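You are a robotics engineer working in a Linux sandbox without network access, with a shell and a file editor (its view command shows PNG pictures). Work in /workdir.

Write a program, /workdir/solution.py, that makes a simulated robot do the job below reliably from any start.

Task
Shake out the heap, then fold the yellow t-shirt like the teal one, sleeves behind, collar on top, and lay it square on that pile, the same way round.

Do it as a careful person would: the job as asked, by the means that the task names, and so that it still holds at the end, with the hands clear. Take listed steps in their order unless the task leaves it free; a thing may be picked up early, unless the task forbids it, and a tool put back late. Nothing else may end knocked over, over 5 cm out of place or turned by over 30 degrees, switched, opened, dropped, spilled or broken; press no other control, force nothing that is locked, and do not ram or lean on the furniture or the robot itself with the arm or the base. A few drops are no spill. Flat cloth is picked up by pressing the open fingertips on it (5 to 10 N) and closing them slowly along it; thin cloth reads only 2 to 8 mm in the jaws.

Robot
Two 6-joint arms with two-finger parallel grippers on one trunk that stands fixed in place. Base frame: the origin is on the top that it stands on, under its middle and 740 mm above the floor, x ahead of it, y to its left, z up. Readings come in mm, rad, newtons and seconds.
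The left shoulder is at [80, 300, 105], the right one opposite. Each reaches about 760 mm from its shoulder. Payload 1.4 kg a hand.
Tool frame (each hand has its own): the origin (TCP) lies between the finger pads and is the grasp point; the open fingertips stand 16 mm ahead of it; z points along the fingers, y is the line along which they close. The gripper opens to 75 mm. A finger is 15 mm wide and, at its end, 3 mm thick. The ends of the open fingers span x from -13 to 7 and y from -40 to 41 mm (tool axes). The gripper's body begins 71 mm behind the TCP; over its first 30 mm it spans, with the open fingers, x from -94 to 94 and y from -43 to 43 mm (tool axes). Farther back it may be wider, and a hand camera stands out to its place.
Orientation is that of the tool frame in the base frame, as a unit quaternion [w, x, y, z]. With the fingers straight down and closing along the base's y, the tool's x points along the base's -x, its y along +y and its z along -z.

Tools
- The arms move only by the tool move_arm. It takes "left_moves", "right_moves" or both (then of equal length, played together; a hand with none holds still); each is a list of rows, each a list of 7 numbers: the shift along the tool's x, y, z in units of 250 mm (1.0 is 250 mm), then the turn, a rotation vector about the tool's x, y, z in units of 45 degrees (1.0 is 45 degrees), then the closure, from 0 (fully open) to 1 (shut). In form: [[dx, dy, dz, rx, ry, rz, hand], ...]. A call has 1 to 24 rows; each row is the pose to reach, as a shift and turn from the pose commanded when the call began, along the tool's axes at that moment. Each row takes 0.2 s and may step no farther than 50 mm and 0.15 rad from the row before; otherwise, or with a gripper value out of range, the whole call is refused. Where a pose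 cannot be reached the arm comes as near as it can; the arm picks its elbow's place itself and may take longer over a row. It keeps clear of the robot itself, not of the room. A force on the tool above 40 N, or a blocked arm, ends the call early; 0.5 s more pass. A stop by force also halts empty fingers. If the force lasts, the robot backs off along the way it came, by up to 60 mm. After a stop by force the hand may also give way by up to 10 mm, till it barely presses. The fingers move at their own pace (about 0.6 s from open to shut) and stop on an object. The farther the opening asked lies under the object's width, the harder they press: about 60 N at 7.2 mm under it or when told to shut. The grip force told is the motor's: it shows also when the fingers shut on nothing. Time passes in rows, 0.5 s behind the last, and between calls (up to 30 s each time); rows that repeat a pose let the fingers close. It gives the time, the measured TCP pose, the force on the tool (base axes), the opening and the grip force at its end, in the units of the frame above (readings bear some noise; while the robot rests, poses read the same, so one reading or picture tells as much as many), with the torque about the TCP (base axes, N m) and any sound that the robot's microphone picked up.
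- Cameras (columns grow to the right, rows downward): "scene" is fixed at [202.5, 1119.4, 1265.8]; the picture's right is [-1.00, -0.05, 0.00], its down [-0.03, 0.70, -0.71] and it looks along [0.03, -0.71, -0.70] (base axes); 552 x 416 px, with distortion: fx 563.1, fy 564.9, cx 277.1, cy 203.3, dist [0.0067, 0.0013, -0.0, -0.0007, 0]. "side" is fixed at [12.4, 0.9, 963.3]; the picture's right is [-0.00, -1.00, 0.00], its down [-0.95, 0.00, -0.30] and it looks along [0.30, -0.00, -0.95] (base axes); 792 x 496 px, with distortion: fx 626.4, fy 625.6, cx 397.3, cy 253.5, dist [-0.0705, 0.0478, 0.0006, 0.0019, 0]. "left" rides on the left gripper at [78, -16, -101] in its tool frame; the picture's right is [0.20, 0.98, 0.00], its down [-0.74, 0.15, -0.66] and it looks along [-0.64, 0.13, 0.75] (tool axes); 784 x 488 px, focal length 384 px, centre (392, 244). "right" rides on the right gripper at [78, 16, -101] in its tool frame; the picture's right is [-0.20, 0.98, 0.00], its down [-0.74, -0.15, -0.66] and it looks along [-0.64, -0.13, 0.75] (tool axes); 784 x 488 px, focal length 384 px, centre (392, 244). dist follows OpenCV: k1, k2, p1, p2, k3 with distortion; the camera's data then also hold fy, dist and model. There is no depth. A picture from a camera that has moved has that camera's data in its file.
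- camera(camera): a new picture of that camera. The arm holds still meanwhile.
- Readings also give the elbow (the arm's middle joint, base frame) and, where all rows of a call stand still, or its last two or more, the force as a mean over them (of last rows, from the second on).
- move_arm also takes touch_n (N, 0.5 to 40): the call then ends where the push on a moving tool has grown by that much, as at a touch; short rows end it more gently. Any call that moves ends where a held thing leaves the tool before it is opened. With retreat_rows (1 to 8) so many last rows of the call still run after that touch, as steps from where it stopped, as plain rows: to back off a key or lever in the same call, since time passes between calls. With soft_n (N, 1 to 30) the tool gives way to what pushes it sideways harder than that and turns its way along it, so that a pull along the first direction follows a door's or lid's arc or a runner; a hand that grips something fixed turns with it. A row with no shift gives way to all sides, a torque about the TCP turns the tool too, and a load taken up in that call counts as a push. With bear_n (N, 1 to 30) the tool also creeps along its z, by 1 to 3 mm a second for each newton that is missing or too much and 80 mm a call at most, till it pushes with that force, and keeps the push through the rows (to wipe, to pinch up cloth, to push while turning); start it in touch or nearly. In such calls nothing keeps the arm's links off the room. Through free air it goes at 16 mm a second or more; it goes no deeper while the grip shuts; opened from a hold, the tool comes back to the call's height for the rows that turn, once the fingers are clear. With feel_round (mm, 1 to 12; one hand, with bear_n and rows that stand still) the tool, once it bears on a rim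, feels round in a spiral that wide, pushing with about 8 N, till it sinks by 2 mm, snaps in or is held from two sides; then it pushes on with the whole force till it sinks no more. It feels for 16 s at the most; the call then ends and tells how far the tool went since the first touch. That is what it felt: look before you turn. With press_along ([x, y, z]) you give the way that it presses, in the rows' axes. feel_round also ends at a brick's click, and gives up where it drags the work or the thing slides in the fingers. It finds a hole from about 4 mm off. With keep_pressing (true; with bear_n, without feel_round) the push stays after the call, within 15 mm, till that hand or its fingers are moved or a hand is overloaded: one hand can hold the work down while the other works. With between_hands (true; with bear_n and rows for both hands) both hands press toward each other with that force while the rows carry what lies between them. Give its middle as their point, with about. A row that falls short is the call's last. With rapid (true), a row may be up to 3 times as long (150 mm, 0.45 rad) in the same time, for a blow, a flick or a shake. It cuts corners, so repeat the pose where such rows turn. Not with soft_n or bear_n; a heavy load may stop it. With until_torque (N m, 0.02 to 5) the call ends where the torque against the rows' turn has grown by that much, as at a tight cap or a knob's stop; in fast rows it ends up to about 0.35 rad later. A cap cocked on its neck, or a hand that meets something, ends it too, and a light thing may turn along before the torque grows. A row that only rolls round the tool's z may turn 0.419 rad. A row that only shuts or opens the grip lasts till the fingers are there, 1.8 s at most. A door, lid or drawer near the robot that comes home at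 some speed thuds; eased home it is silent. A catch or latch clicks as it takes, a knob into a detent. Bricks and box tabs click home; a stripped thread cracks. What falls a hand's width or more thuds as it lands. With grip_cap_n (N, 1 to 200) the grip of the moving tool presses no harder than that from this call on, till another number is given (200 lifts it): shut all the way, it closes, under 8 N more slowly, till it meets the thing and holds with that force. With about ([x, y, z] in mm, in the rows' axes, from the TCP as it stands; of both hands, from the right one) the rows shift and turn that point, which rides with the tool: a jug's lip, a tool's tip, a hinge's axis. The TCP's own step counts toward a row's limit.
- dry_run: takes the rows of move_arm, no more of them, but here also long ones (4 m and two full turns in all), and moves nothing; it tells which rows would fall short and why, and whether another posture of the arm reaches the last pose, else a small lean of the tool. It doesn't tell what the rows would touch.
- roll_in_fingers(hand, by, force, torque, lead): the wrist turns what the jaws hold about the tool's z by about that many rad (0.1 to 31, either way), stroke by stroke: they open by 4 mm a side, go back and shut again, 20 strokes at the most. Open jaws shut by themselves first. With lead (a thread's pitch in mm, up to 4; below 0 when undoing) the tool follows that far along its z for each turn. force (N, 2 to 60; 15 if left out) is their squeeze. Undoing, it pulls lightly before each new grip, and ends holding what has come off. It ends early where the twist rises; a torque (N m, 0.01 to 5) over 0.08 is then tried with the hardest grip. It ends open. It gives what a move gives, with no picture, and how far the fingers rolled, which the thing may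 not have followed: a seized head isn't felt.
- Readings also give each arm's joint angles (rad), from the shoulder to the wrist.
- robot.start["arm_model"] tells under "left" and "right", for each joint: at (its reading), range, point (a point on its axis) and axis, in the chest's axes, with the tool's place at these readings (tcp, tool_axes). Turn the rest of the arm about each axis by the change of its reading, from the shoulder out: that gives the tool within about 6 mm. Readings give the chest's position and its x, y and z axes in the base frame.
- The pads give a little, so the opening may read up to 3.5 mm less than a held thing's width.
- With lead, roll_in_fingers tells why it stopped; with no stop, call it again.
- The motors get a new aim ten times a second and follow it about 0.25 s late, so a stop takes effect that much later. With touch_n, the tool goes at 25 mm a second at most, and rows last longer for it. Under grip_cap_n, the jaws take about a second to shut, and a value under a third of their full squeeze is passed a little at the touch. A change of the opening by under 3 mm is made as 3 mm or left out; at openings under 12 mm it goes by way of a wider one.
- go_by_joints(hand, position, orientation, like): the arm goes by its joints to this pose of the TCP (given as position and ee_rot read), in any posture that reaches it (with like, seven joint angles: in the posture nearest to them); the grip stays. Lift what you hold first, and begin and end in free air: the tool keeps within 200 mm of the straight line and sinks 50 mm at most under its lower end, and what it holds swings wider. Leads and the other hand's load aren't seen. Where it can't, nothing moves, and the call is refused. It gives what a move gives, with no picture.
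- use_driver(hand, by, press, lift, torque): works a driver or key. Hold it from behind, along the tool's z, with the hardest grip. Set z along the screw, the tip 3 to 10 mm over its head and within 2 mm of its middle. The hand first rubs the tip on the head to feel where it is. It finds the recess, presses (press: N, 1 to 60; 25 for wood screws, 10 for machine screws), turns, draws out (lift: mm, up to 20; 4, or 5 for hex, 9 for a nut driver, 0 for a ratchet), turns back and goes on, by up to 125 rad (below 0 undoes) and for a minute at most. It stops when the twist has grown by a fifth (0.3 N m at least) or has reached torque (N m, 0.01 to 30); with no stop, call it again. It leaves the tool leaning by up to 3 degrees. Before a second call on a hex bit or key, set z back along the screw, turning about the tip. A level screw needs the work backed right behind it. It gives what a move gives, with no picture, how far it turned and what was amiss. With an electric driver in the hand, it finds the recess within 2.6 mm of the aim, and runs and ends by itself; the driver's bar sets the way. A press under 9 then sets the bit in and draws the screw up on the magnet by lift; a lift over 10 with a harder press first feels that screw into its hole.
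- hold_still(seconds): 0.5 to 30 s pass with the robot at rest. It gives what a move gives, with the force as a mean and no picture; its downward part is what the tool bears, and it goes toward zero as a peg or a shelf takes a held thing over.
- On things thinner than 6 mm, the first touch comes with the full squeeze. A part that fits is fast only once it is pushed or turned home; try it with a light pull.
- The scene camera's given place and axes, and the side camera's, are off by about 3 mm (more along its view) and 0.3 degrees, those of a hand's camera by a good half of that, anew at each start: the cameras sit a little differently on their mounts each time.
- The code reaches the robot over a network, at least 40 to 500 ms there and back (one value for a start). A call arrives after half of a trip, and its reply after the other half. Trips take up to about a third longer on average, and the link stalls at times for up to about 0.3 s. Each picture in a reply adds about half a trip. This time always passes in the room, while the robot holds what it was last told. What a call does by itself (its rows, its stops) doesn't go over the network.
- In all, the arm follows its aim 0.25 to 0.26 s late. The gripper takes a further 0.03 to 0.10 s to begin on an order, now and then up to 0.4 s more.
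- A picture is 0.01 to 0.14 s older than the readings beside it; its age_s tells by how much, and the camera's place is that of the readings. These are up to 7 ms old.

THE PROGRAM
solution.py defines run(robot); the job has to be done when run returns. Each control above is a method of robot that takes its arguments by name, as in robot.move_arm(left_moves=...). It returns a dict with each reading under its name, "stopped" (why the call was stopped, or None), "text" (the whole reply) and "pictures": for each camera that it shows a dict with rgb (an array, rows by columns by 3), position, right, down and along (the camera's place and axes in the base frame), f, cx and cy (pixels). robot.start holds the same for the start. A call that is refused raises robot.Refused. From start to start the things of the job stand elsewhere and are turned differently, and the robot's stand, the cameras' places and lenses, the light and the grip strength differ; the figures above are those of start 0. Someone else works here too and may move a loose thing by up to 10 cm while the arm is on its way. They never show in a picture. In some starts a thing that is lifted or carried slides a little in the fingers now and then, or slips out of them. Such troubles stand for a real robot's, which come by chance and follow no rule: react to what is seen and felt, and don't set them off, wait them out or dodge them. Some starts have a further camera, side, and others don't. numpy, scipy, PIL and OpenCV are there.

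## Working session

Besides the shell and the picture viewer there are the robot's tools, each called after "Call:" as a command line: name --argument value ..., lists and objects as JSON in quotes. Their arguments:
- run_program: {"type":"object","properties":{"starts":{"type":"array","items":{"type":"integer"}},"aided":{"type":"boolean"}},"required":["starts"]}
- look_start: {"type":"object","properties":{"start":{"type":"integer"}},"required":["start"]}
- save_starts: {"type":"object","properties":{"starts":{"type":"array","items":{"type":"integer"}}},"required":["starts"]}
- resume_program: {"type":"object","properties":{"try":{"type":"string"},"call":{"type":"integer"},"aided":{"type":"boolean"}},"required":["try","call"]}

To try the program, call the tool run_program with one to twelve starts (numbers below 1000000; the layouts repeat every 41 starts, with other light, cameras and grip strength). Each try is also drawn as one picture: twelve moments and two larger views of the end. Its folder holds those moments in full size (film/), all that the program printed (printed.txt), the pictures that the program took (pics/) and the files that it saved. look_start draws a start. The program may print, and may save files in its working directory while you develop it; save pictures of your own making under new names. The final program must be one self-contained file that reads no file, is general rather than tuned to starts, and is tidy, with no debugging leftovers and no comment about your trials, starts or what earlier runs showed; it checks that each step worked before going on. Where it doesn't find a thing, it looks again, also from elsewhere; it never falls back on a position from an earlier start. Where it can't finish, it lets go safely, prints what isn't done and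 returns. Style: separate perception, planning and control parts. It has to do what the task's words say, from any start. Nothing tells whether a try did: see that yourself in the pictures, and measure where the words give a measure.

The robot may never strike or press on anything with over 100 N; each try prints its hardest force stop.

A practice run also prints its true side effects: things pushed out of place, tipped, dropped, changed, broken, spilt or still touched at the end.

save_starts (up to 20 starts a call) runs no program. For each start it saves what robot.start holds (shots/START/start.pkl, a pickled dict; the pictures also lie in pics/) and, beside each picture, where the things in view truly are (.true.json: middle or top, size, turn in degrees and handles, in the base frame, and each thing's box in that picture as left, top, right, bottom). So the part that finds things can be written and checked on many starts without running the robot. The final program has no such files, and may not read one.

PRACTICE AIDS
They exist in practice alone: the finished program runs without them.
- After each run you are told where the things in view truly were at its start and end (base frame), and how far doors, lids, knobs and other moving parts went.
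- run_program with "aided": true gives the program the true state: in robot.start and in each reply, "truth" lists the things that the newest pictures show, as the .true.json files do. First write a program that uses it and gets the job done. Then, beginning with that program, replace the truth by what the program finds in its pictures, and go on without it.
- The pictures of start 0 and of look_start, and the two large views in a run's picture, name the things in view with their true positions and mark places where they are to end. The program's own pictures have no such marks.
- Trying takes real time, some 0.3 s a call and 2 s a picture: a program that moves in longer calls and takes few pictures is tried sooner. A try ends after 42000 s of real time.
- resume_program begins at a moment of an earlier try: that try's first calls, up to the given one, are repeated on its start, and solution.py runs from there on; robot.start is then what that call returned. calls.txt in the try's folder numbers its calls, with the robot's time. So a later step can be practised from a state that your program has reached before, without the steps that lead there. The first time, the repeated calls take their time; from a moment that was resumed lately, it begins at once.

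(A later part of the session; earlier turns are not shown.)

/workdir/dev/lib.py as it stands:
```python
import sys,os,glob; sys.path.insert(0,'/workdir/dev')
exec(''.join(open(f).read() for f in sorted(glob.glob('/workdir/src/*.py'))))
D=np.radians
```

```bash
cd /workdir && cat src/40_control.py src/50_job.py
```

```text
# ----------------------------------------------------------------------------------------------
# Control: moves
# ----------------------------------------------------------------------------------------------

class Line:
    """A move of the TCP, straight or swinging round the arm's foot; the tool turns as the joints would take it."""

    def __init__(self, arm, start, goal, swing=False):
        self.arm, self.start, self.swing = arm, start, swing
        self.first, reached, _ = arm.nearest(start)
        self.last, self.goal, _ = arm.nearest(goal)
        self.offset = turn_between(reached.axes, start.axes)
        self.length = np.linalg.norm(self.goal.position - start.position)
        self.turn = np.linalg.norm(turn_between(start.axes, self.goal.axes))

    def at(self, part):
        if part >= 1:
            return self.goal
        ends, weights = (self.start.position, self.goal.position), (1 - part, part)
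        position = np.dot(weights, ends)
        if self.swing:
            distance = np.dot(weights, [self.arm.distance(end) for end in ends])
            position[:2] = self.arm.foot + distance * direction(np.dot(weights, [self.arm.bearing(end) for end in ends]))
        joints = np.dot(weights, (self.first, self.last))
        wanted = Pose(position, self.arm.forward(joints)[1], np.dot(weights, (self.start.grip, self.goal.grip)))
        pose = self.arm.nearest(wanted, joints)[1]
        return replace(pose, axes=turned(pose.axes, (1 - part) * self.offset))


class Body:
    """Both arms: keeps the commanded poses and turns paths in the base frame into rows."""

    ROWS_A_CALL = 24

    def __init__(self, robot):
        self.robot = robot
        self.reading = robot.start
        chest = np.array(robot.start["chest position"])
        self.arms = {hand: Arm(robot.start["arm_model"][hand], chest) for hand in HANDS}
        self.pose, self.exact = {}, {}
        for hand in HANDS:
            self._take_measured_pose(hand)

    def gap(self, hand):
        return self.reading[hand + "_finger_gap"]

    def position(self, hand):
        return np.array(self.reading[hand + "_position"], float)

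    def squeezes(self, hand):
        return self.reading[hand + "_finger_force"] > 8

    def holds(self, hand):
        return self.squeezes(hand) and self.gap(hand) > 0.6

    def picture(self, camera):
        return self.robot.camera(camera=camera)["pictures"][camera]

    def _take_measured_pose(self, hand):
        w, x, y, z = self.reading[hand + "_ee_rot"]
        grip = SHUT if self.squeezes(hand) else grip_for(self.gap(hand))
        self.pose[hand] = Pose(self.position(hand), Rotation.from_quat([x, y, z, w]).as_matrix(), grip)
        self.exact[hand] = False

    def jump(self, hand, pose):
        """Go through free air by the joints; this also makes the commanded pose known exactly."""
        joints, pose, _ = self.arms[hand].nearest(pose)
        x, y, z, w = Rotation.from_matrix(pose.axes).as_quat()
        self.reading = self.robot.go_by_joints(
            hand=hand, position=pose.position.tolist(), orientation=[w, x, y, z],
            like=np.insert(joints, 2, 0.0).tolist())
        if self.reading["stopped"]:
            self._take_measured_pose(hand)
        else:
            self.pose[hand], self.exact[hand] = replace(pose, grip=self.pose[hand].grip), True

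    def move(self, waypoints):
        """Go through the waypoints. Returns False if the move ended early."""
        for rapid, group in groupby(waypoints, key=lambda waypoint: waypoint.rapid):
            rows = self._rows(list(group), rapid)
            while rows:
                count = self._rows_in_call(rows)
                if not self._play(rows[:count], rapid):
                    return False
                rows = rows[count:]
        return True

    def _rows(self, waypoints, rapid):
        hands = [hand for hand in HANDS if any(hand in waypoint.poses for waypoint in waypoints)]
        longest, widest = (148.0, 0.42) if rapid else (49.0, 0.14)
        rows, now = [], dict(self.pose)
        for waypoint in waypoints:
            lines = {h: Line(self.arms[h], now[h], waypoint.poses.get(h, now[h]), waypoint.swing) for h in hands}
            length = max(line.length for line in lines.values())
            count = int(np.ceil(max(waypoint.rows or length / waypoint.step, length / longest,
                                    max(line.turn for line in lines.values()) / widest, 1)))
            while True:
                part = [{h: line.at((k + 1) / count) for h, line in lines.items()} for k in range(count)]
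                excess = max(max(np.linalg.norm(turn_between(a[h].axes, b[h].axes)) / widest,
                                 np.linalg.norm(a[h].position - b[h].position) / longest)
                             for a, b in zip([now] + part, part) for h in hands)
                if excess <= 1:
                    break
                if count > 100:
                    raise GiveUp("an arm finds no smooth way to its next place")
                count = max(count + 1, int(count * min(excess, 2.0)))
            rows += part
            now.update(part[-1])
        return rows

    def _rows_in_call(self, rows):
        """A call takes a limited number of rows, and well under half a turn in all."""
        for count, row in enumerate(rows[:self.ROWS_A_CALL]):
            if any(np.linalg.norm(turn_between(self.pose[h].axes, pose.axes)) > 2.0 for h, pose in row.items()):
                return count
        return self.ROWS_A_CALL

    def _moves(self, rows):
        moves = {}
        for hand in rows[0]:
            start = self.pose[hand]
            moves[hand + "_moves"] = [
                np.r_[start.axes.T @ (row[hand].position - start.position) / 250.0,
                      start.axes.T @ turn_between(start.axes, row[hand].axes) / (np.pi / 4),
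                      np.clip(row[hand].grip, OPEN, SHUT)].tolist() for row in rows]
        return moves

    def _play(self, rows, rapid):
        self.reading = self.robot.move_arm(**self._moves(rows), **({"rapid": True} if rapid else {}))
        astray = any(np.linalg.norm(self.position(h) - pose.position) > 40 for h, pose in rows[-1].items())
        if self.reading["stopped"] or "out of reach" in self.reading["text"] or astray:
            for hand in rows[0]:
                self._take_measured_pose(hand)
            return False
        self.pose.update(rows[-1])
        return True


# ----------------------------------------------------------------------------------------------
# Control: handling cloth
# ----------------------------------------------------------------------------------------------

class Hands:
    """Carries out plans: goes there, pinches, follows the path and lets go."""

    def __init__(self, body):
        self.body = body

    def _resting(self, hand):
        pose = Pose(np.array([190.0, SIDE[hand] * 540.0, 230.0]), tool_axes(SIDE[hand] * deg(62), deg(30)))
        return replace(pose, grip=self.body.pose[hand].grip)

    def park(self):
        """Take both arms out of the view onto the middle of the table."""
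        poses = {hand: self._resting(hand) for hand in HANDS}
        self.body.move([Waypoint(poses, swing=True)])
        for hand in HANDS:
            if not self.body.exact[hand]:
                self.body.jump(hand, poses[hand])

    def uncover_pile(self):
        """Swing the left arm over the middle of the table, out of the view onto the pile."""
        pose = Pose(np.array([215.0, -110.0, 200.0]), tool_axes(deg(-69), deg(35)), self.body.pose["left"].grip)
        self.body.move([Waypoint({"left": pose, "right": self._resting("right")}, swing=True)])

    def hover(self, plan):
        """Bring the open hands above their grasps."""
        grip = grip_for(plan.bite)
        way = [replace(w, poses={h: replace(pose, grip=grip) for h, pose in w.poses.items()}) for w in plan.approach]
        above = {h: replace(grasp.pose.moved([0, 0, plan.hover]), grip=grip) for h, grasp in plan.grasps.items()}
        return self.body.move(way + [Waypoint(above, swing=not way)])

    def pinch(self, plan, deeper=0.0):
        """Press the open fingertips on the cloth, close them slowly and lift a little."""
        def at(height, closed, rows=1):
            grip = grip_for(plan.bite * (1 - closed))
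            return Waypoint({h: replace(grasp.pose.moved([0, 0, pressed[h] + height]), grip=grip)
                             for h, grasp in plan.grasps.items()}, rows=rows)

        pressed = {h: 14.0 - 0.028 * self.body.arms[h].distance(grasp.pose.position) - deeper
                   for h, grasp in plan.grasps.items()}
        way = [at(32, 0, 2), at(0, 0, 2), at(-2, 0.3), at(0, 0.6), at(-2, 1), at(0, 1), at(3, 1), at(6, 1), at(24, 1)]
        return self.body.move(way) and all(self.body.holds(hand) for hand in plan.grasps)

    def follow(self, plan, path):
        """Go along a path; if the cloth is lost on the way, take what is still held back to where it lay."""
        if self.body.move(path) and all(self.body.holds(hand) for hand in plan.grasps):
            return True
        if any(self.body.holds(hand) for hand in plan.grasps):
            self.body.move([Waypoint({h: replace(grasp.pose.moved([0, 0, 45]), grip=SHUT)
                                      for h, grasp in plan.grasps.items()}, swing=True)])
        return False

    def let_go(self, away):
        """Open a little and draw the fingers off the cloth, each hand by its shift; then open and rise."""
        def at(part, height, rows, extra=0.0):
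            return Waypoint({h: replace(start[h].moved(at_height(part * np.asarray(shift), height)),
                                        grip=grip_for(gaps[h] + extra)) for h, shift in away.items()}, rows=rows)

        start, gaps = dict(self.body.pose), {h: self.body.gap(h) + 13.0 for h in away}
        if not self.body.move([at(0.1, 0, 1), at(0.2, 0, 1), at(1, 4, 3), at(1, 30, 1, 8), at(1, 75, 1, 16)]):
            self.rise(away)

    def rise(self, hands):
        """Open and go straight up."""
        for height in (4.0, 70.0):
            self.body.move([Waypoint({h: replace(self.body.pose[h].moved([0, 0, height]), grip=grip_for(45.0))
                                      for h in hands}, rows=3)])


# ----------------------------------------------------------------------------------------------
# The job
# ----------------------------------------------------------------------------------------------

class Job:
    """Looks, chooses the next plan, has it carried out and checks what came of it."""

    ATTEMPTS, SPREADING_STEPS = 3, 14

    def __init__(self, robot):
        self.body = Body(robot)
        self.hands = Hands(self.body)
        self.spreading, self.folding = Spreading(self.body.arms), Folding(self.body.arms)
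        self.camera = "side" if "side" in robot.start["pictures"] else "scene"
        self.left_to_do = "the yellow t-shirt is not shaken out"

    def do(self):
        for _ in range(self.ATTEMPTS):
            packet = self.fold(*self.spread())
            if packet is not None and self.stack(packet):
                return
        raise GiveUp("the attempts are used up")

    def look(self, height=4.0):
        self.hands.park()
        cloth = Cloth([self.body.picture(self.camera)], is_yellow, height)
        if not cloth.found:
            raise GiveUp("the yellow t-shirt is nowhere in view")
        return cloth

    def look_at_pile(self, colour, height):
        self.hands.uncover_pile()
        return Cloth([self.body.picture(self.camera)], colour, height)

    def take(self, plan, cloth):
        """Pinch as planned, unless the cloth has been moved meanwhile."""
        if not self.hands.hover(plan) or cloth.has_moved(self.body.picture(self.camera)):
            return False
        if self.hands.pinch(plan):
            return True
        self.hands.rise(plan.grasps)
        return False

    def perform(self, plan, cloth):
        if plan is None:
            return False
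        done = self.take(plan, cloth)
        if done:
            done = self.hands.follow(plan, plan.path)
            self.hands.let_go(plan.away)
        self.body.move(plan.retreat)
        return done

    def spread(self):
        """Shake the shirt out till it lies ready for folding; gives the cloth and where its pattern lies."""
        history = []
        for _ in range(self.SPREADING_STEPS):
            cloth = self.look()
            placing = cloth.matcher.fit(Cut.BODY)
            if self.lies_ready(cloth, placing):
                return cloth, placing
            plan = next((plan for plan in self.spreading_plans(cloth, placing, history) if plan is not None), None)
            if plan is None:
                raise GiveUp("the shirt lies out of reach")
            self.perform(plan, cloth)
            history.append(plan.name)
        raise GiveUp("the shirt doesn't come to lie flat")

    @staticmethod
    def lies_ready(cloth, placing):
        offset = placing.origin - Spreading.HEM_PLACE
        return (placing.score > 0.85 and not cloth.shows_print() and abs(heading(placing.up)) < deg(10)
                and -20 < offset[0] < 25 and abs(offset[1]) < 28)

    def spreading_plans(self, cloth, body, history):
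        """The plans that may bring the shirt on, the most promising first."""
        hem, top = cloth.matcher.fit(Cut.HEM), cloth.matcher.fit(Cut.TOP)
        known = body if body.score > 0.85 else top if top.score > 0.72 else None
        sleeves = []
        if known is not None:
            for side in (-1, 1) if cloth.shows_print() else (1, -1):
                outward = unit(known.at(Cut.CUFF_TOP, side) - known.at((380.0, 0.0)))
                sleeves.append(cloth.outermost(known.at((320.0, 235.0), side), outward))
            if sleeves[0][1] < sleeves[1][1] - 100:
                yield self.spreading.drag(cloth, sleeves[0])
        if hem.score > 0.85 and cloth.shows_hem(hem) and history[-3:].count("hem") < 3:
            yield self.spreading.by_hem(cloth, hem)
        if history[-3:].count("ends") < 3:
            ends = sleeves or cloth.ends()
            if np.linalg.norm(ends[0] - ends[1]) > 370:
                yield self.spreading.by_ends(cloth, ends)
        corners = cloth.corners()
        for corner in np.roll(corners, -(history[-1:] == ["drag"]), axis=0):
            yield self.spreading.drag(cloth, corner)

    def fold(self, cloth, placing):
        """Fold both sides in and the hem up; gives the folded shirt's box, or None if it isn't neat."""
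        self.left_to_do = "the yellow t-shirt is not folded"
        for side in (1, -1):
            if not self.perform(self.folding.side(cloth, placing, side), cloth):
                return None
            cloth = self.look()
            placing = cloth.matcher.refine(placing, Cut.BODY.where(lambda u, v: side * v < 70))
        if not self.perform(self.folding.half(cloth, cloth.box(placing.up)), cloth):
            return None
        packet = self.look(12.0).box(placing.up)
        self.body.move(self.folding.slide(packet))
        return packet

    def stack(self, packet):
        self.left_to_do = "the yellow t-shirt is folded but not on the pile"
        cloth = self.look(12.0)
        packet = cloth.box(packet.up)
        pile = self.look_at_pile(is_teal, PILE_HEIGHT - 6.0).folded_box()
        if pile is None:
            raise GiveUp("the pile is nowhere in view")
        plan = self.folding.lift(packet)
        if not self.take(plan, cloth):
            return False
        done = self.hands.follow(plan, plan.path) and self.hands.follow(plan, self.folding.lay(plan, packet, pile))
        self.hands.let_go({"left": 28.0 * pile.up})
        laid = self.look_at_pile(is_yellow, PILE_HEIGHT + 12.0).box(pile.up)
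        return done and np.abs(laid.offsets(pile)).max() < 22


def run(robot):
    job = Job(robot)
    try:
        job.do()
        print("The yellow t-shirt lies folded on the pile.")
    except (GiveUp, robot.Refused) as reason:
        print(f"Not done: {job.left_to_do} ({reason}).")
```

```bash
cd /workdir && cat dev/hook.py dev/v1.py dev/mk.sh dev/fake.py dev/view.py dev/util.py tmp/t3.py
```

```text
import os, time, json, pickle, sys, traceback
_LOG=open('log.txt','a')
def log(*a):
    print(*[np.round(x,1).tolist() if isinstance(x,np.ndarray) else (round(x,2) if isinstance(x,float) else x) for x in a],file=_LOG,flush=True)
START=int(''.join(c for c in os.getcwd().split('start')[-1].split('_')[0] if c.isdigit()) or 0)
class Spy:
    def __init__(s,r):
        s._r=r; s.start=r.start; s.Refused=r.Refused; s.n=0; s.truth=None; s.t0=time.time(); s._truth(r.start)
    def _truth(s,out):
        for t in out.get('truth') or []:
            if 'yellow' in t['name']: s.truth=t
    def __getattr__(s,name):
        f=getattr(s._r,name)
        def g(**kw):
            t=time.time()
            try: out=f(**kw)
            except Exception as e:
                log('REFUSED',name,str(e)[:300]); raise
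            s.n+=1; s._truth(out)
            if name=='camera':
                T=s.truth or {}
                log(f"#{s.n} t={out.get('time')} cam {kw['camera']} open={T.get('lies_open')} top={T.get('top_z')} own={T.get('own_corners')} neck={T.get('neck')}".replace('.0,',',').replace('.0]',']'))
            elif name!='dry_run':
                hs=[h for h in HANDS if h+'_moves' in kw or kw.get('hand')==h]
                log(f"#{s.n} t={out['time']} real {time.time()-t:.0f} {name} n={len(kw.get(hs[0]+'_moves',[])) if hs else 0}",*[f"| {h[0]} {np.round(out[h+'_position']).astype(int).tolist()} gap {out[h+'_finger_gap']} F {np.round(out[h+'_ft_force']).astype(int).tolist()}" for h in hs],out['stopped'] or '',*[l for l in out['text'].split('\n') if (':' not in l[:60] and not l.startswith('stopped') or 'sound' in l or 'short' in l) and 'joints allow' not in l])
            return out
        return g
def keep(name,rgb): cv2.imwrite(name+'.png',np.ascontiguousarray(rgb[...,::-1]))
D=np.radians
def _wrap(cls,name,after):
    f=getattr(cls,name)
    def g(self,*a,**k):
        out=f(self,*a,**k); after(self,out,*a); return out
    setattr(cls,name,g)
def _box(b): return None if b is None else f"mid {np.round(b.middle).tolist()} up {np.degrees(heading(b.up)):.0f} L {b.length:.0f} W {b.width:.0f} over {b.overhang:.0f}"
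_names={id(Cut.BODY):'BODY',id(Cut.HEM):'HEM',id(Cut.TOP):'TOP',id(Cut.FOLDED):'FOLDED'}
_wrap(Matcher,'fit',lambda s,p,part,*a: log('fit',_names.get(id(part)),p.score,p.origin,round(np.degrees(heading(p.up)))))
_wrap(Cloth,'box',lambda s,b,*a: log('box',_box(b)))
_wrap(Cloth,'folded_box',lambda s,b,*a: log('pile',_box(b)))
_wrap(Cloth,'has_moved',lambda s,m,*a: m and log('MOVED'))
_wrap(Hands,'hover',lambda s,ok,p: log('PLAN',p.name,ok,{h:(np.round(g.pose.position[:2]).tolist(),round(np.degrees(yaw_of(g.pose.axes))),round(np.degrees(np.arccos(min(1,-g.pose.axes[2,2]))))) for h,g in p.grasps.items()}))
_wrap(Hands,'pinch',lambda s,ok,p,*a: log('pinch',ok,[s.body.gap(h) for h in p.grasps]))
_wrap(Hands,'follow',lambda s,ok,p,*a: log('follow',ok,[s.body.gap(h) for h in p.grasps]))
_look=Job.look
def _logged_look(self,*a):
    c=_look(self,*a); log('LOOK'); return c
Job.look=_logged_look
_run=run
def run(robot):
    try: _run(Spy(robot))
    except Exception: log(traceback.format_exc()); raise
Job.ATTEMPTS=1; Job.SPREADING_STEPS=7
_S=[1,8,24,26,13,15,23,36,2,17,35,25]
Spreading.SLEEVE_STYLE=(_S.index(START) if START in _S else 0)%3
#!/bin/bash
cd /workdir; cat src/*.py dev/hook.py "$@" > solution.py; python3 -m py_compile solution.py; date
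"""a kinematic stand-in for the robot, to catch plain errors before a run"""
import sys,os,pickle,json,glob,copy,numpy as np
from scipy.spatial.transform import Rotation as Rot
class Fake:
    class Refused(Exception): pass
    def __init__(s,n,run=None,k=None):
        s.start=pickle.load(open(f'/workdir/shots/{n}/start.pkl','rb'))
        s.start['truth']=json.load(open(f'/workdir/shots/{n}/pics/000_side.true.json'))['things']
        s.st=copy.deepcopy(s.start); s.pics=dict(s.start['pictures'])
        if run:
            sys.path.insert(0,'/workdir/dev'); from show import looks,loadpic
            f,T=[x for x in looks(glob.glob(f'/workdir/runs/{run}_start{n}*')[0]) if x[1]['n']==int(k)][0]; s.pics['side']=loadpic(f)
            for t in s.start['truth']+s.st['truth']:
                if 'yellow' in t['name']: t.update(own_corners=T['own'],neck=T['neck'])
    def out(s): return dict(s.st,text='',stopped=None)
    def camera(s,camera): return dict(s.out(),pictures={camera:s.pics[camera]})
    def dry_run(s,**kw): return dict(text='all rows are reached',stopped=None)
    def hold_still(s,seconds): s.st['time']+=seconds; return s.out()
    def go_by_joints(s,hand,position,orientation,like=None):
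        s.st[hand+'_position']=list(position); s.st[hand+'_ee_rot']=list(orientation); s.st['time']+=2; return s.out()
    def move_arm(s,rapid=False,**kw):
        for h in ('left','right'):
            if h+'_moves' not in kw: continue
            m=np.array(kw[h+'_moves']); assert len(m)<=24
            q=s.st[h+'_ee_rot']; R=Rot.from_quat([*q[1:],q[0]]); k=3 if rapid else 1
            mm=np.r_[np.zeros((1,7)),m]
            assert np.linalg.norm(np.diff(mm[:,:3],axis=0),axis=1).max()*250<=50*k
            rr=Rot.from_rotvec(mm[:,3:6]*np.pi/4); assert (rr[:-1].inv()*rr[1:]).magnitude().max()<=0.15*k
            if np.linalg.norm(np.diff(mm[:,3:6],axis=0),axis=1).max()*np.pi/4>0.15*k: print('rotvec step',np.linalg.norm(np.diff(mm[:,3:6],axis=0),axis=1).max()*np.pi/4)
            s.st[h+'_position']=(np.array(s.st[h+'_position'])+R.apply(m[-1,:3]*250)).tolist()
            q=(R*rr[-1]).as_quat(); s.st[h+'_ee_rot']=[q[3],*q[:3]]; s.st[h+'_finger_gap']=round(max(75*(1-m[-1,6]),4),1); s.st[h+'_finger_force']=50.*(m[-1,6]>.95)
        s.st['time']=round(s.st['time']+0.7+0.2*len(m),1)
        return s.out()
if __name__=='__main__':
    n=int(sys.argv[1]); d=f'/workdir/tmp/fake_start{n}'; os.makedirs(d,exist_ok=True); os.chdir(d)
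    if os.path.exists('log.txt'): os.remove('log.txt')
    sys.path.insert(0,'/workdir'); import solution
    if os.environ.get('NOPRINT'): solution.Cloth.shows_print=lambda s: False
    if os.environ.get('STEPS'): solution.Job.SPREADING_STEPS=int(os.environ['STEPS'])
    if os.environ.get('EXEC'): exec(os.environ['EXEC'],solution.__dict__)
    solution.run(Fake(n,*sys.argv[2:])); print(open('log.txt').read() if os.path.exists('log.txt') else '')
"""python3 dev/view.py RUNGLOB COLS [slice] [res] [kind]: the parked looks of tries, labelled with the plan before each"""
import sys,re,os; sys.path.insert(0,'/workdir/dev')
from util import *
def shots(run):
    fs=[f for f in sorted(glob.glob(f'{run}/pics/*_side.png')) if not os.path.basename(f).startswith('000')]
    L=open(f'{run}/log.txt').read().split('\n'); out=[]; plan='start'
    for i,l in enumerate(L):
        if l.startswith('PLAN'): plan=l.split()[1]
        if l.startswith(('pinch False','follow False','MOVED')) or (l.startswith('PLAN') and l.split()[2]=='False'): plan+='!'+l[0]
        m=re.match(r'#(\d+) .*cam side open=(\S+) top=(\S+) own=(.*) neck=(.*)',l)
        if m: out.append(dict(n=int(m[1]),own=eval(m[4]),neck=eval(m[5]),plan=plan,kind=L[i+1].split(' ')[0] if L[i+1][:4] in('LOOK','PILE') else 'hover'))
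    for f,o in zip(fs[len(fs)-len(out):],out): o['f']=f; o['run']=run.split('start')[-1]
    return out
def draw(o,res,xr=(70,590),yr=(-400,290),z=5):
    im=ortho(loadpic(o['f']),z=z,xr=xr,yr=yr,res=res).copy()
    if o['own']:
        for p,c in zip(o['own']+[o['neck']],[(255,0,0)]*2+[(0,0,255)]*2+[(0,160,0)]): cv2.circle(im,(int((yr[1]-p[1])/res),int((xr[1]-p[0])/res)),3,c,1,cv2.LINE_AA)
    cv2.putText(im,f"{o['run']} #{o['n']} {o['plan']}",(2,11),0,0.42,(0,0,0),1,cv2.LINE_AA); return im
def runs(pat): return [r for p in pat.split(',') for r in sorted(glob.glob(f'/workdir/runs/{p}')) if os.path.exists(r+'/log.txt')]
if __name__=='__main__':
    n=int(sys.argv[2]); sl=eval('slice('+sys.argv[3]+')'); res=float(sys.argv[4]); ims=[]
    for run in runs(sys.argv[1]):
        S=[o for o in shots(run) if o['kind']=='LOOK']
        if len(sys.argv)>5:
            k=[i for i,o in enumerate(S) if o['plan'].startswith('side')]
            row=[draw(o,res,yr=(-250,250)) for o in (S[k[0]-1:] if k else [])[sl]]
        else: row=[draw(o,res) for o in S[sl]]
        ims+=row
        if len(sys.argv)<=6:
            while row and len(ims)%n: ims.append(np.zeros_like(row[0]))
    save('/workdir/tmp/a.png',tile(ims,n))
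import numpy as np, cv2, pickle, json, glob
def project(cam, P):
    P=np.asarray(P,float)-np.asarray(cam['position'],float)
    z=P@np.asarray(cam['along'],float); x=P@np.asarray(cam['right'],float)/z; y=P@np.asarray(cam['down'],float)/z
    if 'dist' in cam:
        k1,k2,p1,p2,k3=cam['dist']; r2=x*x+y*y
        g=1+k1*r2+k2*r2*r2+k3*r2**3
        x,y=x*g+2*p1*x*y+p2*(r2+2*x*x), y*g+p1*(r2+2*y*y)+2*p2*x*y
    u=cam['f']*x+cam['cx']; v=cam.get('fy',cam['f'])*y+cam['cy']
    u=np.where(z>1,u,-1e4)
    return np.stack([u,v],-1)
def ortho(cam,z=0,xr=(-150,650),yr=(-600,850),res=1.0,grid=False):
    xs=np.arange(xr[1],xr[0],-res); ys=np.arange(yr[1],yr[0],-res)
    X,Y=np.meshgrid(xs,ys,indexing='ij')
    uv=project(cam,np.stack([X,Y,np.full_like(X,z)],-1)).astype(np.float32)
    im=cv2.remap(cam['rgb'],uv[...,0],uv[...,1],cv2.INTER_CUBIC)
    if grid:
        im=im.copy()
        for x in range(-200,1000,100):
            r=int((xr[1]-x)/res)
            if 0<=r<im.shape[0]:
                im[r,::4]=(0,0,255); cv2.putText(im,str(x),(2,r),0,0.4,(255,0,0),1)
        for y in range(-1000,1000,100):
            c=int((yr[1]-y)/res)
            if 0<=c<im.shape[1]:
                im[::4,c]=(0,0,255); cv2.putText(im,str(y),(c,12),0,0.4,(255,0,0),1)
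    return im
def loadpic(path):
    cam=json.load(open(path[:-4]+'.json')); cam['rgb']=cv2.imread(path)[...,::-1].copy(); return cam
def start(s): return pickle.load(open(f'/workdir/shots/{s}/start.pkl','rb'))
def save(name,im): cv2.imwrite(name,np.ascontiguousarray(im[...,::-1]))
def tile(ims,n):
    h=max(i.shape[0] for i in ims); w=max(i.shape[1] for i in ims)
    ims=[cv2.copyMakeBorder(i,0,h-i.shape[0]+2,0,w-i.shape[1]+2,0) for i in ims]
    while len(ims)%n: ims.append(np.zeros_like(ims[0]))
    return np.vstack([np.hstack(ims[i:i+n]) for i in range(0,len(ims),n)])
def truth(s,name):
    for cam in ('side','scene'):
        for t in json.load(open(f'/workdir/shots/{s}/pics/000_{cam}.true.json'))['things']:
            if name in t['name']: return t
import sys; sys.path.insert(0,'/workdir/dev')
exec(open('/workdir/dev/lib.py').read())
from view import *
for run in runs(sys.argv[1]):
    S=[o for o in shots(run) if o['kind']=='LOOK']; k=[i for i,o in enumerate(S) if o['plan']=='side']
    if not k: continue
    c=Cloth([loadpic(S[k[0]-1]['f'])],is_yellow,4.); p=c.matcher.fit(Cut.BODY); out=f"{S[0]['run']:>3} o={np.round(p.origin)} {np.degrees(heading(p.up)):.0f}"
    for side,i in zip((1,-1),k):
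        c=Cloth([loadpic(S[i]['f'])],is_yellow,4. if side>0 else 8.); q=c.matcher.refine(p,Cut.BODY.where(lambda u,v: v<50)) if side>0 else p
        U=(c.points-q.origin)@q.up; V=(c.points-q.origin)@q.across
        if side>0: out+=f" | shift {np.round(q.at((0,0))-p.at((0,0)))} {np.round(q.at((400,0))-p.at((400,0)))} f={[int(V[abs(U-u)<8].max()) for u in (30,130,230,310,390)]}"
        else: out+=f" | W={[int(np.ptp(V[abs(U-u)<8])) for u in (30,130,230,310,390)]} L={np.ptp(U):.0f} x0={c.points[:,0].min():.0f}"
        p=q
    print(out)
```

```bash
cd /workdir && python3 tmp/t3.py "020*"; python3 dev/view.py "020*" 10 "0,5" 2.6 fold; ls runs | tail -15; cat runs/020_start26/log.txt | cut -c1-220 | tail -75
```

```text
 13 o=[120.   1.] -1 | shift [-10.  25.] [-10.  12.] f=[50, 53, 53, 53, 44]
 15 o=[139.  12.] 0 | shift [-10.  22.] [-9. 12.] f=[64, 66, 68, 69, 66]
 17 o=[119.   3.] 2 | shift [-15.  17.] [-19.  14.] f=[48, 54, 56, 57, 56] | W=[133, 137, 139, 144, 135] L=440 x0=96
 23 o=[134.  12.] -2 | shift [-8. 29.] [-10.   6.] f=[57, 61, 65, 72, 68] | W=[115, 126, 135, 143, 143] L=428 x0=116
 24 o=[132.   8.] 1 | shift [-14.  21.] [-14.  11.] f=[33, 42, 45, 46, 41]
 26 o=[119.   5.] 2 | shift [-9. 16.] [-7. 24.] f=[57, 54, 53, 46, 38] | W=[126, 126, 124, 113, 98] L=438 x0=106
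 35 o=[131.   1.] 1 | shift [-24.   2.] [-19.  20.] f=[38, 46, 47, 46, 42] | W=[120, 126, 127, 129, 121] L=440 x0=105
 36 o=[126.   5.] 1 | shift [-11.  22.] [-7. 11.] f=[38, 45, 47, 47, 47] | W=[120, 123, 120, 115, 106] L=433 x0=114
  8 o=[128.  -4.] 3 | shift [-19.   7.] [-16.  14.] f=[19, 36, 42, 39, 34] | W=[118, 117, 117, 117, 109] L=436 x0=106
017_start8
018_start8
019_start8
020_start1
020_start13
020_start15
020_start17
020_start2
020_start23
020_start24
020_start25
020_start26
020_start35
020_start36
020_start8
follow True [3.8, 2.3]
#41 t=107.8 real 19 move_arm n=7 | l [129, 166, 96] gap 32.8 F [2, 0, -2] | r [130, -166, 96] gap 31.1 F [-1, -1, 0] 
#42 t=111.5 real 3 move_arm n=14 | l [274, 326, 172] gap 32.8 F [-2, -1, -1] | r [275, -326, 171] gap 31.1 F [-1, 0, -2] 
#43 t=114.5 real 2 move_arm n=11 | l [190, 535, 228] gap 32.8 F [0, -1, -2] | r [189, -535, 228] gap 31.1 F [2, 0, -1] 
#44 t=None cam side open=0.94 top=27.0 own=[[129, -145, 11], [124, 148, 15], [451, 176, 19], [479, -163, 17]] neck=[548, 22, -8]
LOOK
fit BODY 0.95 [118.8, 5.3] 2
#45 t=119.8 real 3 move_arm n=19 | l [480, 191, 83] gap 38.6 F [-4, 2, 0] | r [131, 135, 82] gap 39.9 F [0, -4, -1] 
PLAN side True {'left': ([481.0, 190.0], -33, 0), 'right': ([128.0, 140.0], 47, 25)}
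#46 t=None cam side open=0.94 top=27.0 own=[[129, -145, 11], [124, 148, 15], [451, 176, 19], [479, -163, 17]] neck=[548, 22, -8]
#47 t=123.3 real 24 move_arm n=11 | l [478, 191, 27] gap 2.5 F [-4, 1, -1] | r [132, 140, 21] gap 2.7 F [0, -2, 0] 
pinch True [2.5, 2.7]
#48 t=126.6 real 36 move_arm n=12 | l [478, 29, 37] gap 2.5 F [1, -2, 0] | r [139, 43, 30] gap 2.5 F [2, 1, 0] 
follow True [2.5, 2.5]
#49 t=128.8 real 18 move_arm n=7 | l [489, -1, 102] gap 31.9 F [-1, 1, -2] | r [132, 10, 99] gap 31.5 F [-1, -1, -2] 
#50 t=131.8 real 4 move_arm n=8 | l [482, 217, 125] gap 40.9 F [5, 0, 1] | r [198, -49, 124] gap 40.3 F [-1, -1, 0] 
#51 t=135.4 real 2 move_arm n=14 | l [192, 544, 231] gap 40.9 F [0, 1, 1] | r [191, -540, 227] gap 40.3 F [0, 0, -2] 
#52 t=None cam side open=0.64 top=41.0 own=[[123, -133, 10], [123, 56, 26], [434, 16, 31], [468, -147, 17]] neck=[540, 36, 2]
LOOK
#53 t=140.6 real 3 move_arm n=19 | l [138, -114, 80] gap 40.9 F [0, 4, -1] | r [485, -136, 88] gap 40.3 F [1, 1, 1] 
PLAN side True {'right': ([484.0, -133.0], 38, 10), 'left': ([136.0, -122.0], -42, 25)}
#54 t=None cam side open=0.64 top=41.0 own=[[123, -133, 10], [123, 56, 26], [434, 16, 31], [468, -147, 17]] neck=[540, 36, 2]
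#55 t=144.1 real 14 move_arm n=11 | l [138, -122, 20] gap 1.7 F [0, 1, -1] | r [483, -133, 26] gap 2.1 F [-3, -2, -1] 
pinch True [2.1, 1.7]
#56 t=147.8 real 32 move_arm n=14 | l [132, -12, 30] gap 1.5 F [0, -1, 1] | r [472, 31, 38] gap 2.1 F [3, 1, 2] 
follow True [2.1, 1.5]
#57 t=150.3 real 21 move_arm n=7 | l [128, 20, 100] gap 30.9 F [-1, 0, -3] | r [475, 64, 102] gap 31.3 F [6, 4, 2] 
#58 t=152.9 real 5 move_arm n=9 | l [198, 51, 128] gap 39.9 F [0, 0, -1] | r [487, -159, 125] gap 40.3 F [2, 2, 1] 
#59 t=156.7 real 3 move_arm n=14 | l [190, 541, 229] gap 39.9 F [-1, -2, -2] | r [192, -543, 230] gap 40.3 F [1, -2, 1] 
#60 t=None cam side open=0.36 top=40.0 own=[[114, -19, 29], [124, 39, 25], [433, 18, 18], [461, -18, 29]] neck=[540, 26, 1]
LOOK
box mid [326.0, 10.0] up 3 L 435 W 125 over 2
#61 t=160.9 real 2 move_arm n=14 | l [280, 222, 164] gap 39.9 F [1, 1, 1] | r [287, -224, 164] gap 40.3 F [2, 0, 3] 
#62 t=163.5 real 2 move_arm n=9 | l [121, 62, 84] gap 42.8 F [1, 0, 2] | r [128, -62, 84] gap 40.1 F [1, -1, 1] 
PLAN half True {'left': ([121.0, 62.0], -97, 30), 'right': ([128.0, -62.0], 103, 30)}
#63 t=None cam side open=0.36 top=40.0 own=[[114, -19, 29], [124, 39, 25], [433, 18, 18], [461, -18, 29]] neck=[540, 26, 1]
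#64 t=167.1 real 22 move_arm n=11 | l [122, 64, 27] gap 1.9 F [-1, 1, -2] | r [130, -63, 28] gap 2.9 F [0, 0, -2] 
pinch True [1.9, 2.9]
#65 t=170.7 real 26 move_arm n=14 | l [506, 79, 52] gap 1.9 F [-1, 0, 1] | r [511, -40, 52] gap 2.9 F [2, 1, 1] 
follow True [1.9, 2.9]
#66 t=173.2 real 17 move_arm n=7 | l [528, 84, 120] gap 30.7 F [-5, 0, -3] | r [535, -39, 109] gap 32.1 F [6, 2, 3] 
#67 t=175.1 real 1 move_arm n=2 | l [460, 126, 124] gap 37.8 F [2, -1, 0] | r [471, -90, 126] gap 38.2 F [2, 1, 1] 
#68 t=178.7 real 2 move_arm n=14 | l [339, 479, 196] gap 37.8 F [1, 0, 2] | r [348, -477, 195] gap 38.2 F [0, -1, 0] 
#69 t=180.9 real 1 move_arm n=7 | l [194, 542, 231] gap 37.8 F [1, 1, 2] | r [194, -543, 231] gap 38.2 F [1, -1, 0] 
#70 t=None cam side open=0.19 top=54.0 own=[[536, 29, 4], [504, 66, 16], [433, 14, 16], [468, -17, 21]] neck=[535, 42, 2]
LOOK
box mid [439.0, 7.0] up 11 L 206 W 125 over 7
#71 t=185.3 real 2 move_arm n=15 | l [395, 299, 163] gap 14.7 F [2, 0, 2] | r [411, -314, 158] gap 14.3 F [-2, 0, -1] 
#72 t=190.2 real 20 move_arm n=21 | l [281, 136, 114] gap 0.0 F [-1, 0, -2] | r [260, -64, 112] gap 0.0 F [-1, 1, -2] 
#73 t=194.2 real 7 move_arm n=15 | l [298, 436, 190] gap 0.0 F [1, -1, -1] | r [317, -424, 190] gap 0.0 F [0, 1, 0] 
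#74 t=196.3 real 2 move_arm n=7 | l [192, 539, 226] gap 0.0 F [1, 0, 0] | r [193, -539, 225] gap 0.0 F [1, 0, -2] 
#75 t=None cam side open=0.18 top=52.0 own=[[444, -5, 8], [431, 43, 16], [345, 25, 15], [362, -19, 23]] neck=[451, 9, 2]
LOOK
box mid [346.0, 18.0] up -12 L 211 W 120 over 7
#76 t=201.3 real 3 move_arm n=18 | l [322, -19, 204] gap 0.0 F [1, 0, 1] | r [193, -540, 226] gap 0.0 F [0, 0, -2] 
#77 t=202.7 real 1 move_arm n=3 | l [215, -106, 200] gap 0.0 F [-1, 1, -1] | r [193, -540, 225] gap 0.0 F [0, 1, -2] 
#78 t=None cam side open=0.18 top=52.0 own=[[444, -5, 8], [431, 43, 16], [345, 25, 15], [362, -19, 23]] neck=[451, 9, 2]
fit FOLDED 0.73 [639.1, 440.9] -166
pile mid [331.0, 364.0] up -166 L 229 W 189 over 0
#79 t=206.8 real 3 move_arm n=14 | l [384, -35, 143] gap 46.8 F [-2, 3, -1] 
#80 t=208.4 real 1 move_arm n=4 | l [426, 0, 123] gap 60.3 F [0, 0, 0] 
PLAN lift True {'left': ([428.0, 1.0], 71, 0)}
#81 t=None cam side open=0.18 top=52.0 own=[[444, -5, 8], [431, 43, 16], [345, 25, 15], [362, -19, 23]] neck=[451, 9, 2]
#82 t=211.9 real 29 move_arm n=11 | l [424, -3, 29] gap 2.9 F [-4, 2, 0] 
pinch True [2.9]
#83 t=215.2 real 31 move_arm n=13 | l [293, 32, 269] gap 2.5 F [0, 0, -2] 
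follow True [2.5]
#84 t=220.9 real 58 move_arm n=24 | l [364, 370, 185] gap 2.5 F [3, 1, 2] 
#85 t=223.2 real 26 move_arm n=8 | l [272, 347, 81] gap 2.5 F [1, -1, 1] 
follow True [2.5]
#86 t=225.4 real 15 move_arm n=7 | l [241, 339, 151] gap 31.3 F [-1, -1, -2] 
#87 t=229.3 real 2 move_arm n=15 | l [318, 59, 185] gap 31.3 F [-2, 3, -1] | r [193, -540, 227] gap 0.0 F [0, 0, -1] 
#88 t=231.4 real 1 move_arm n=7 | l [213, -106, 200] gap 31.3 F [0, 3, -4] | r [192, -540, 227] gap 0.0 F [0, 1, -1] 
#89 t=None cam side open=0.25 top=114.0 own=[[348, 421, 92], [342, 449, 43], [433, 275, 41], [404, 237, 33]] neck=[462, 187, 2]
box mid [370.0, 304.0] up -170 L 195 W 274 over 14
```

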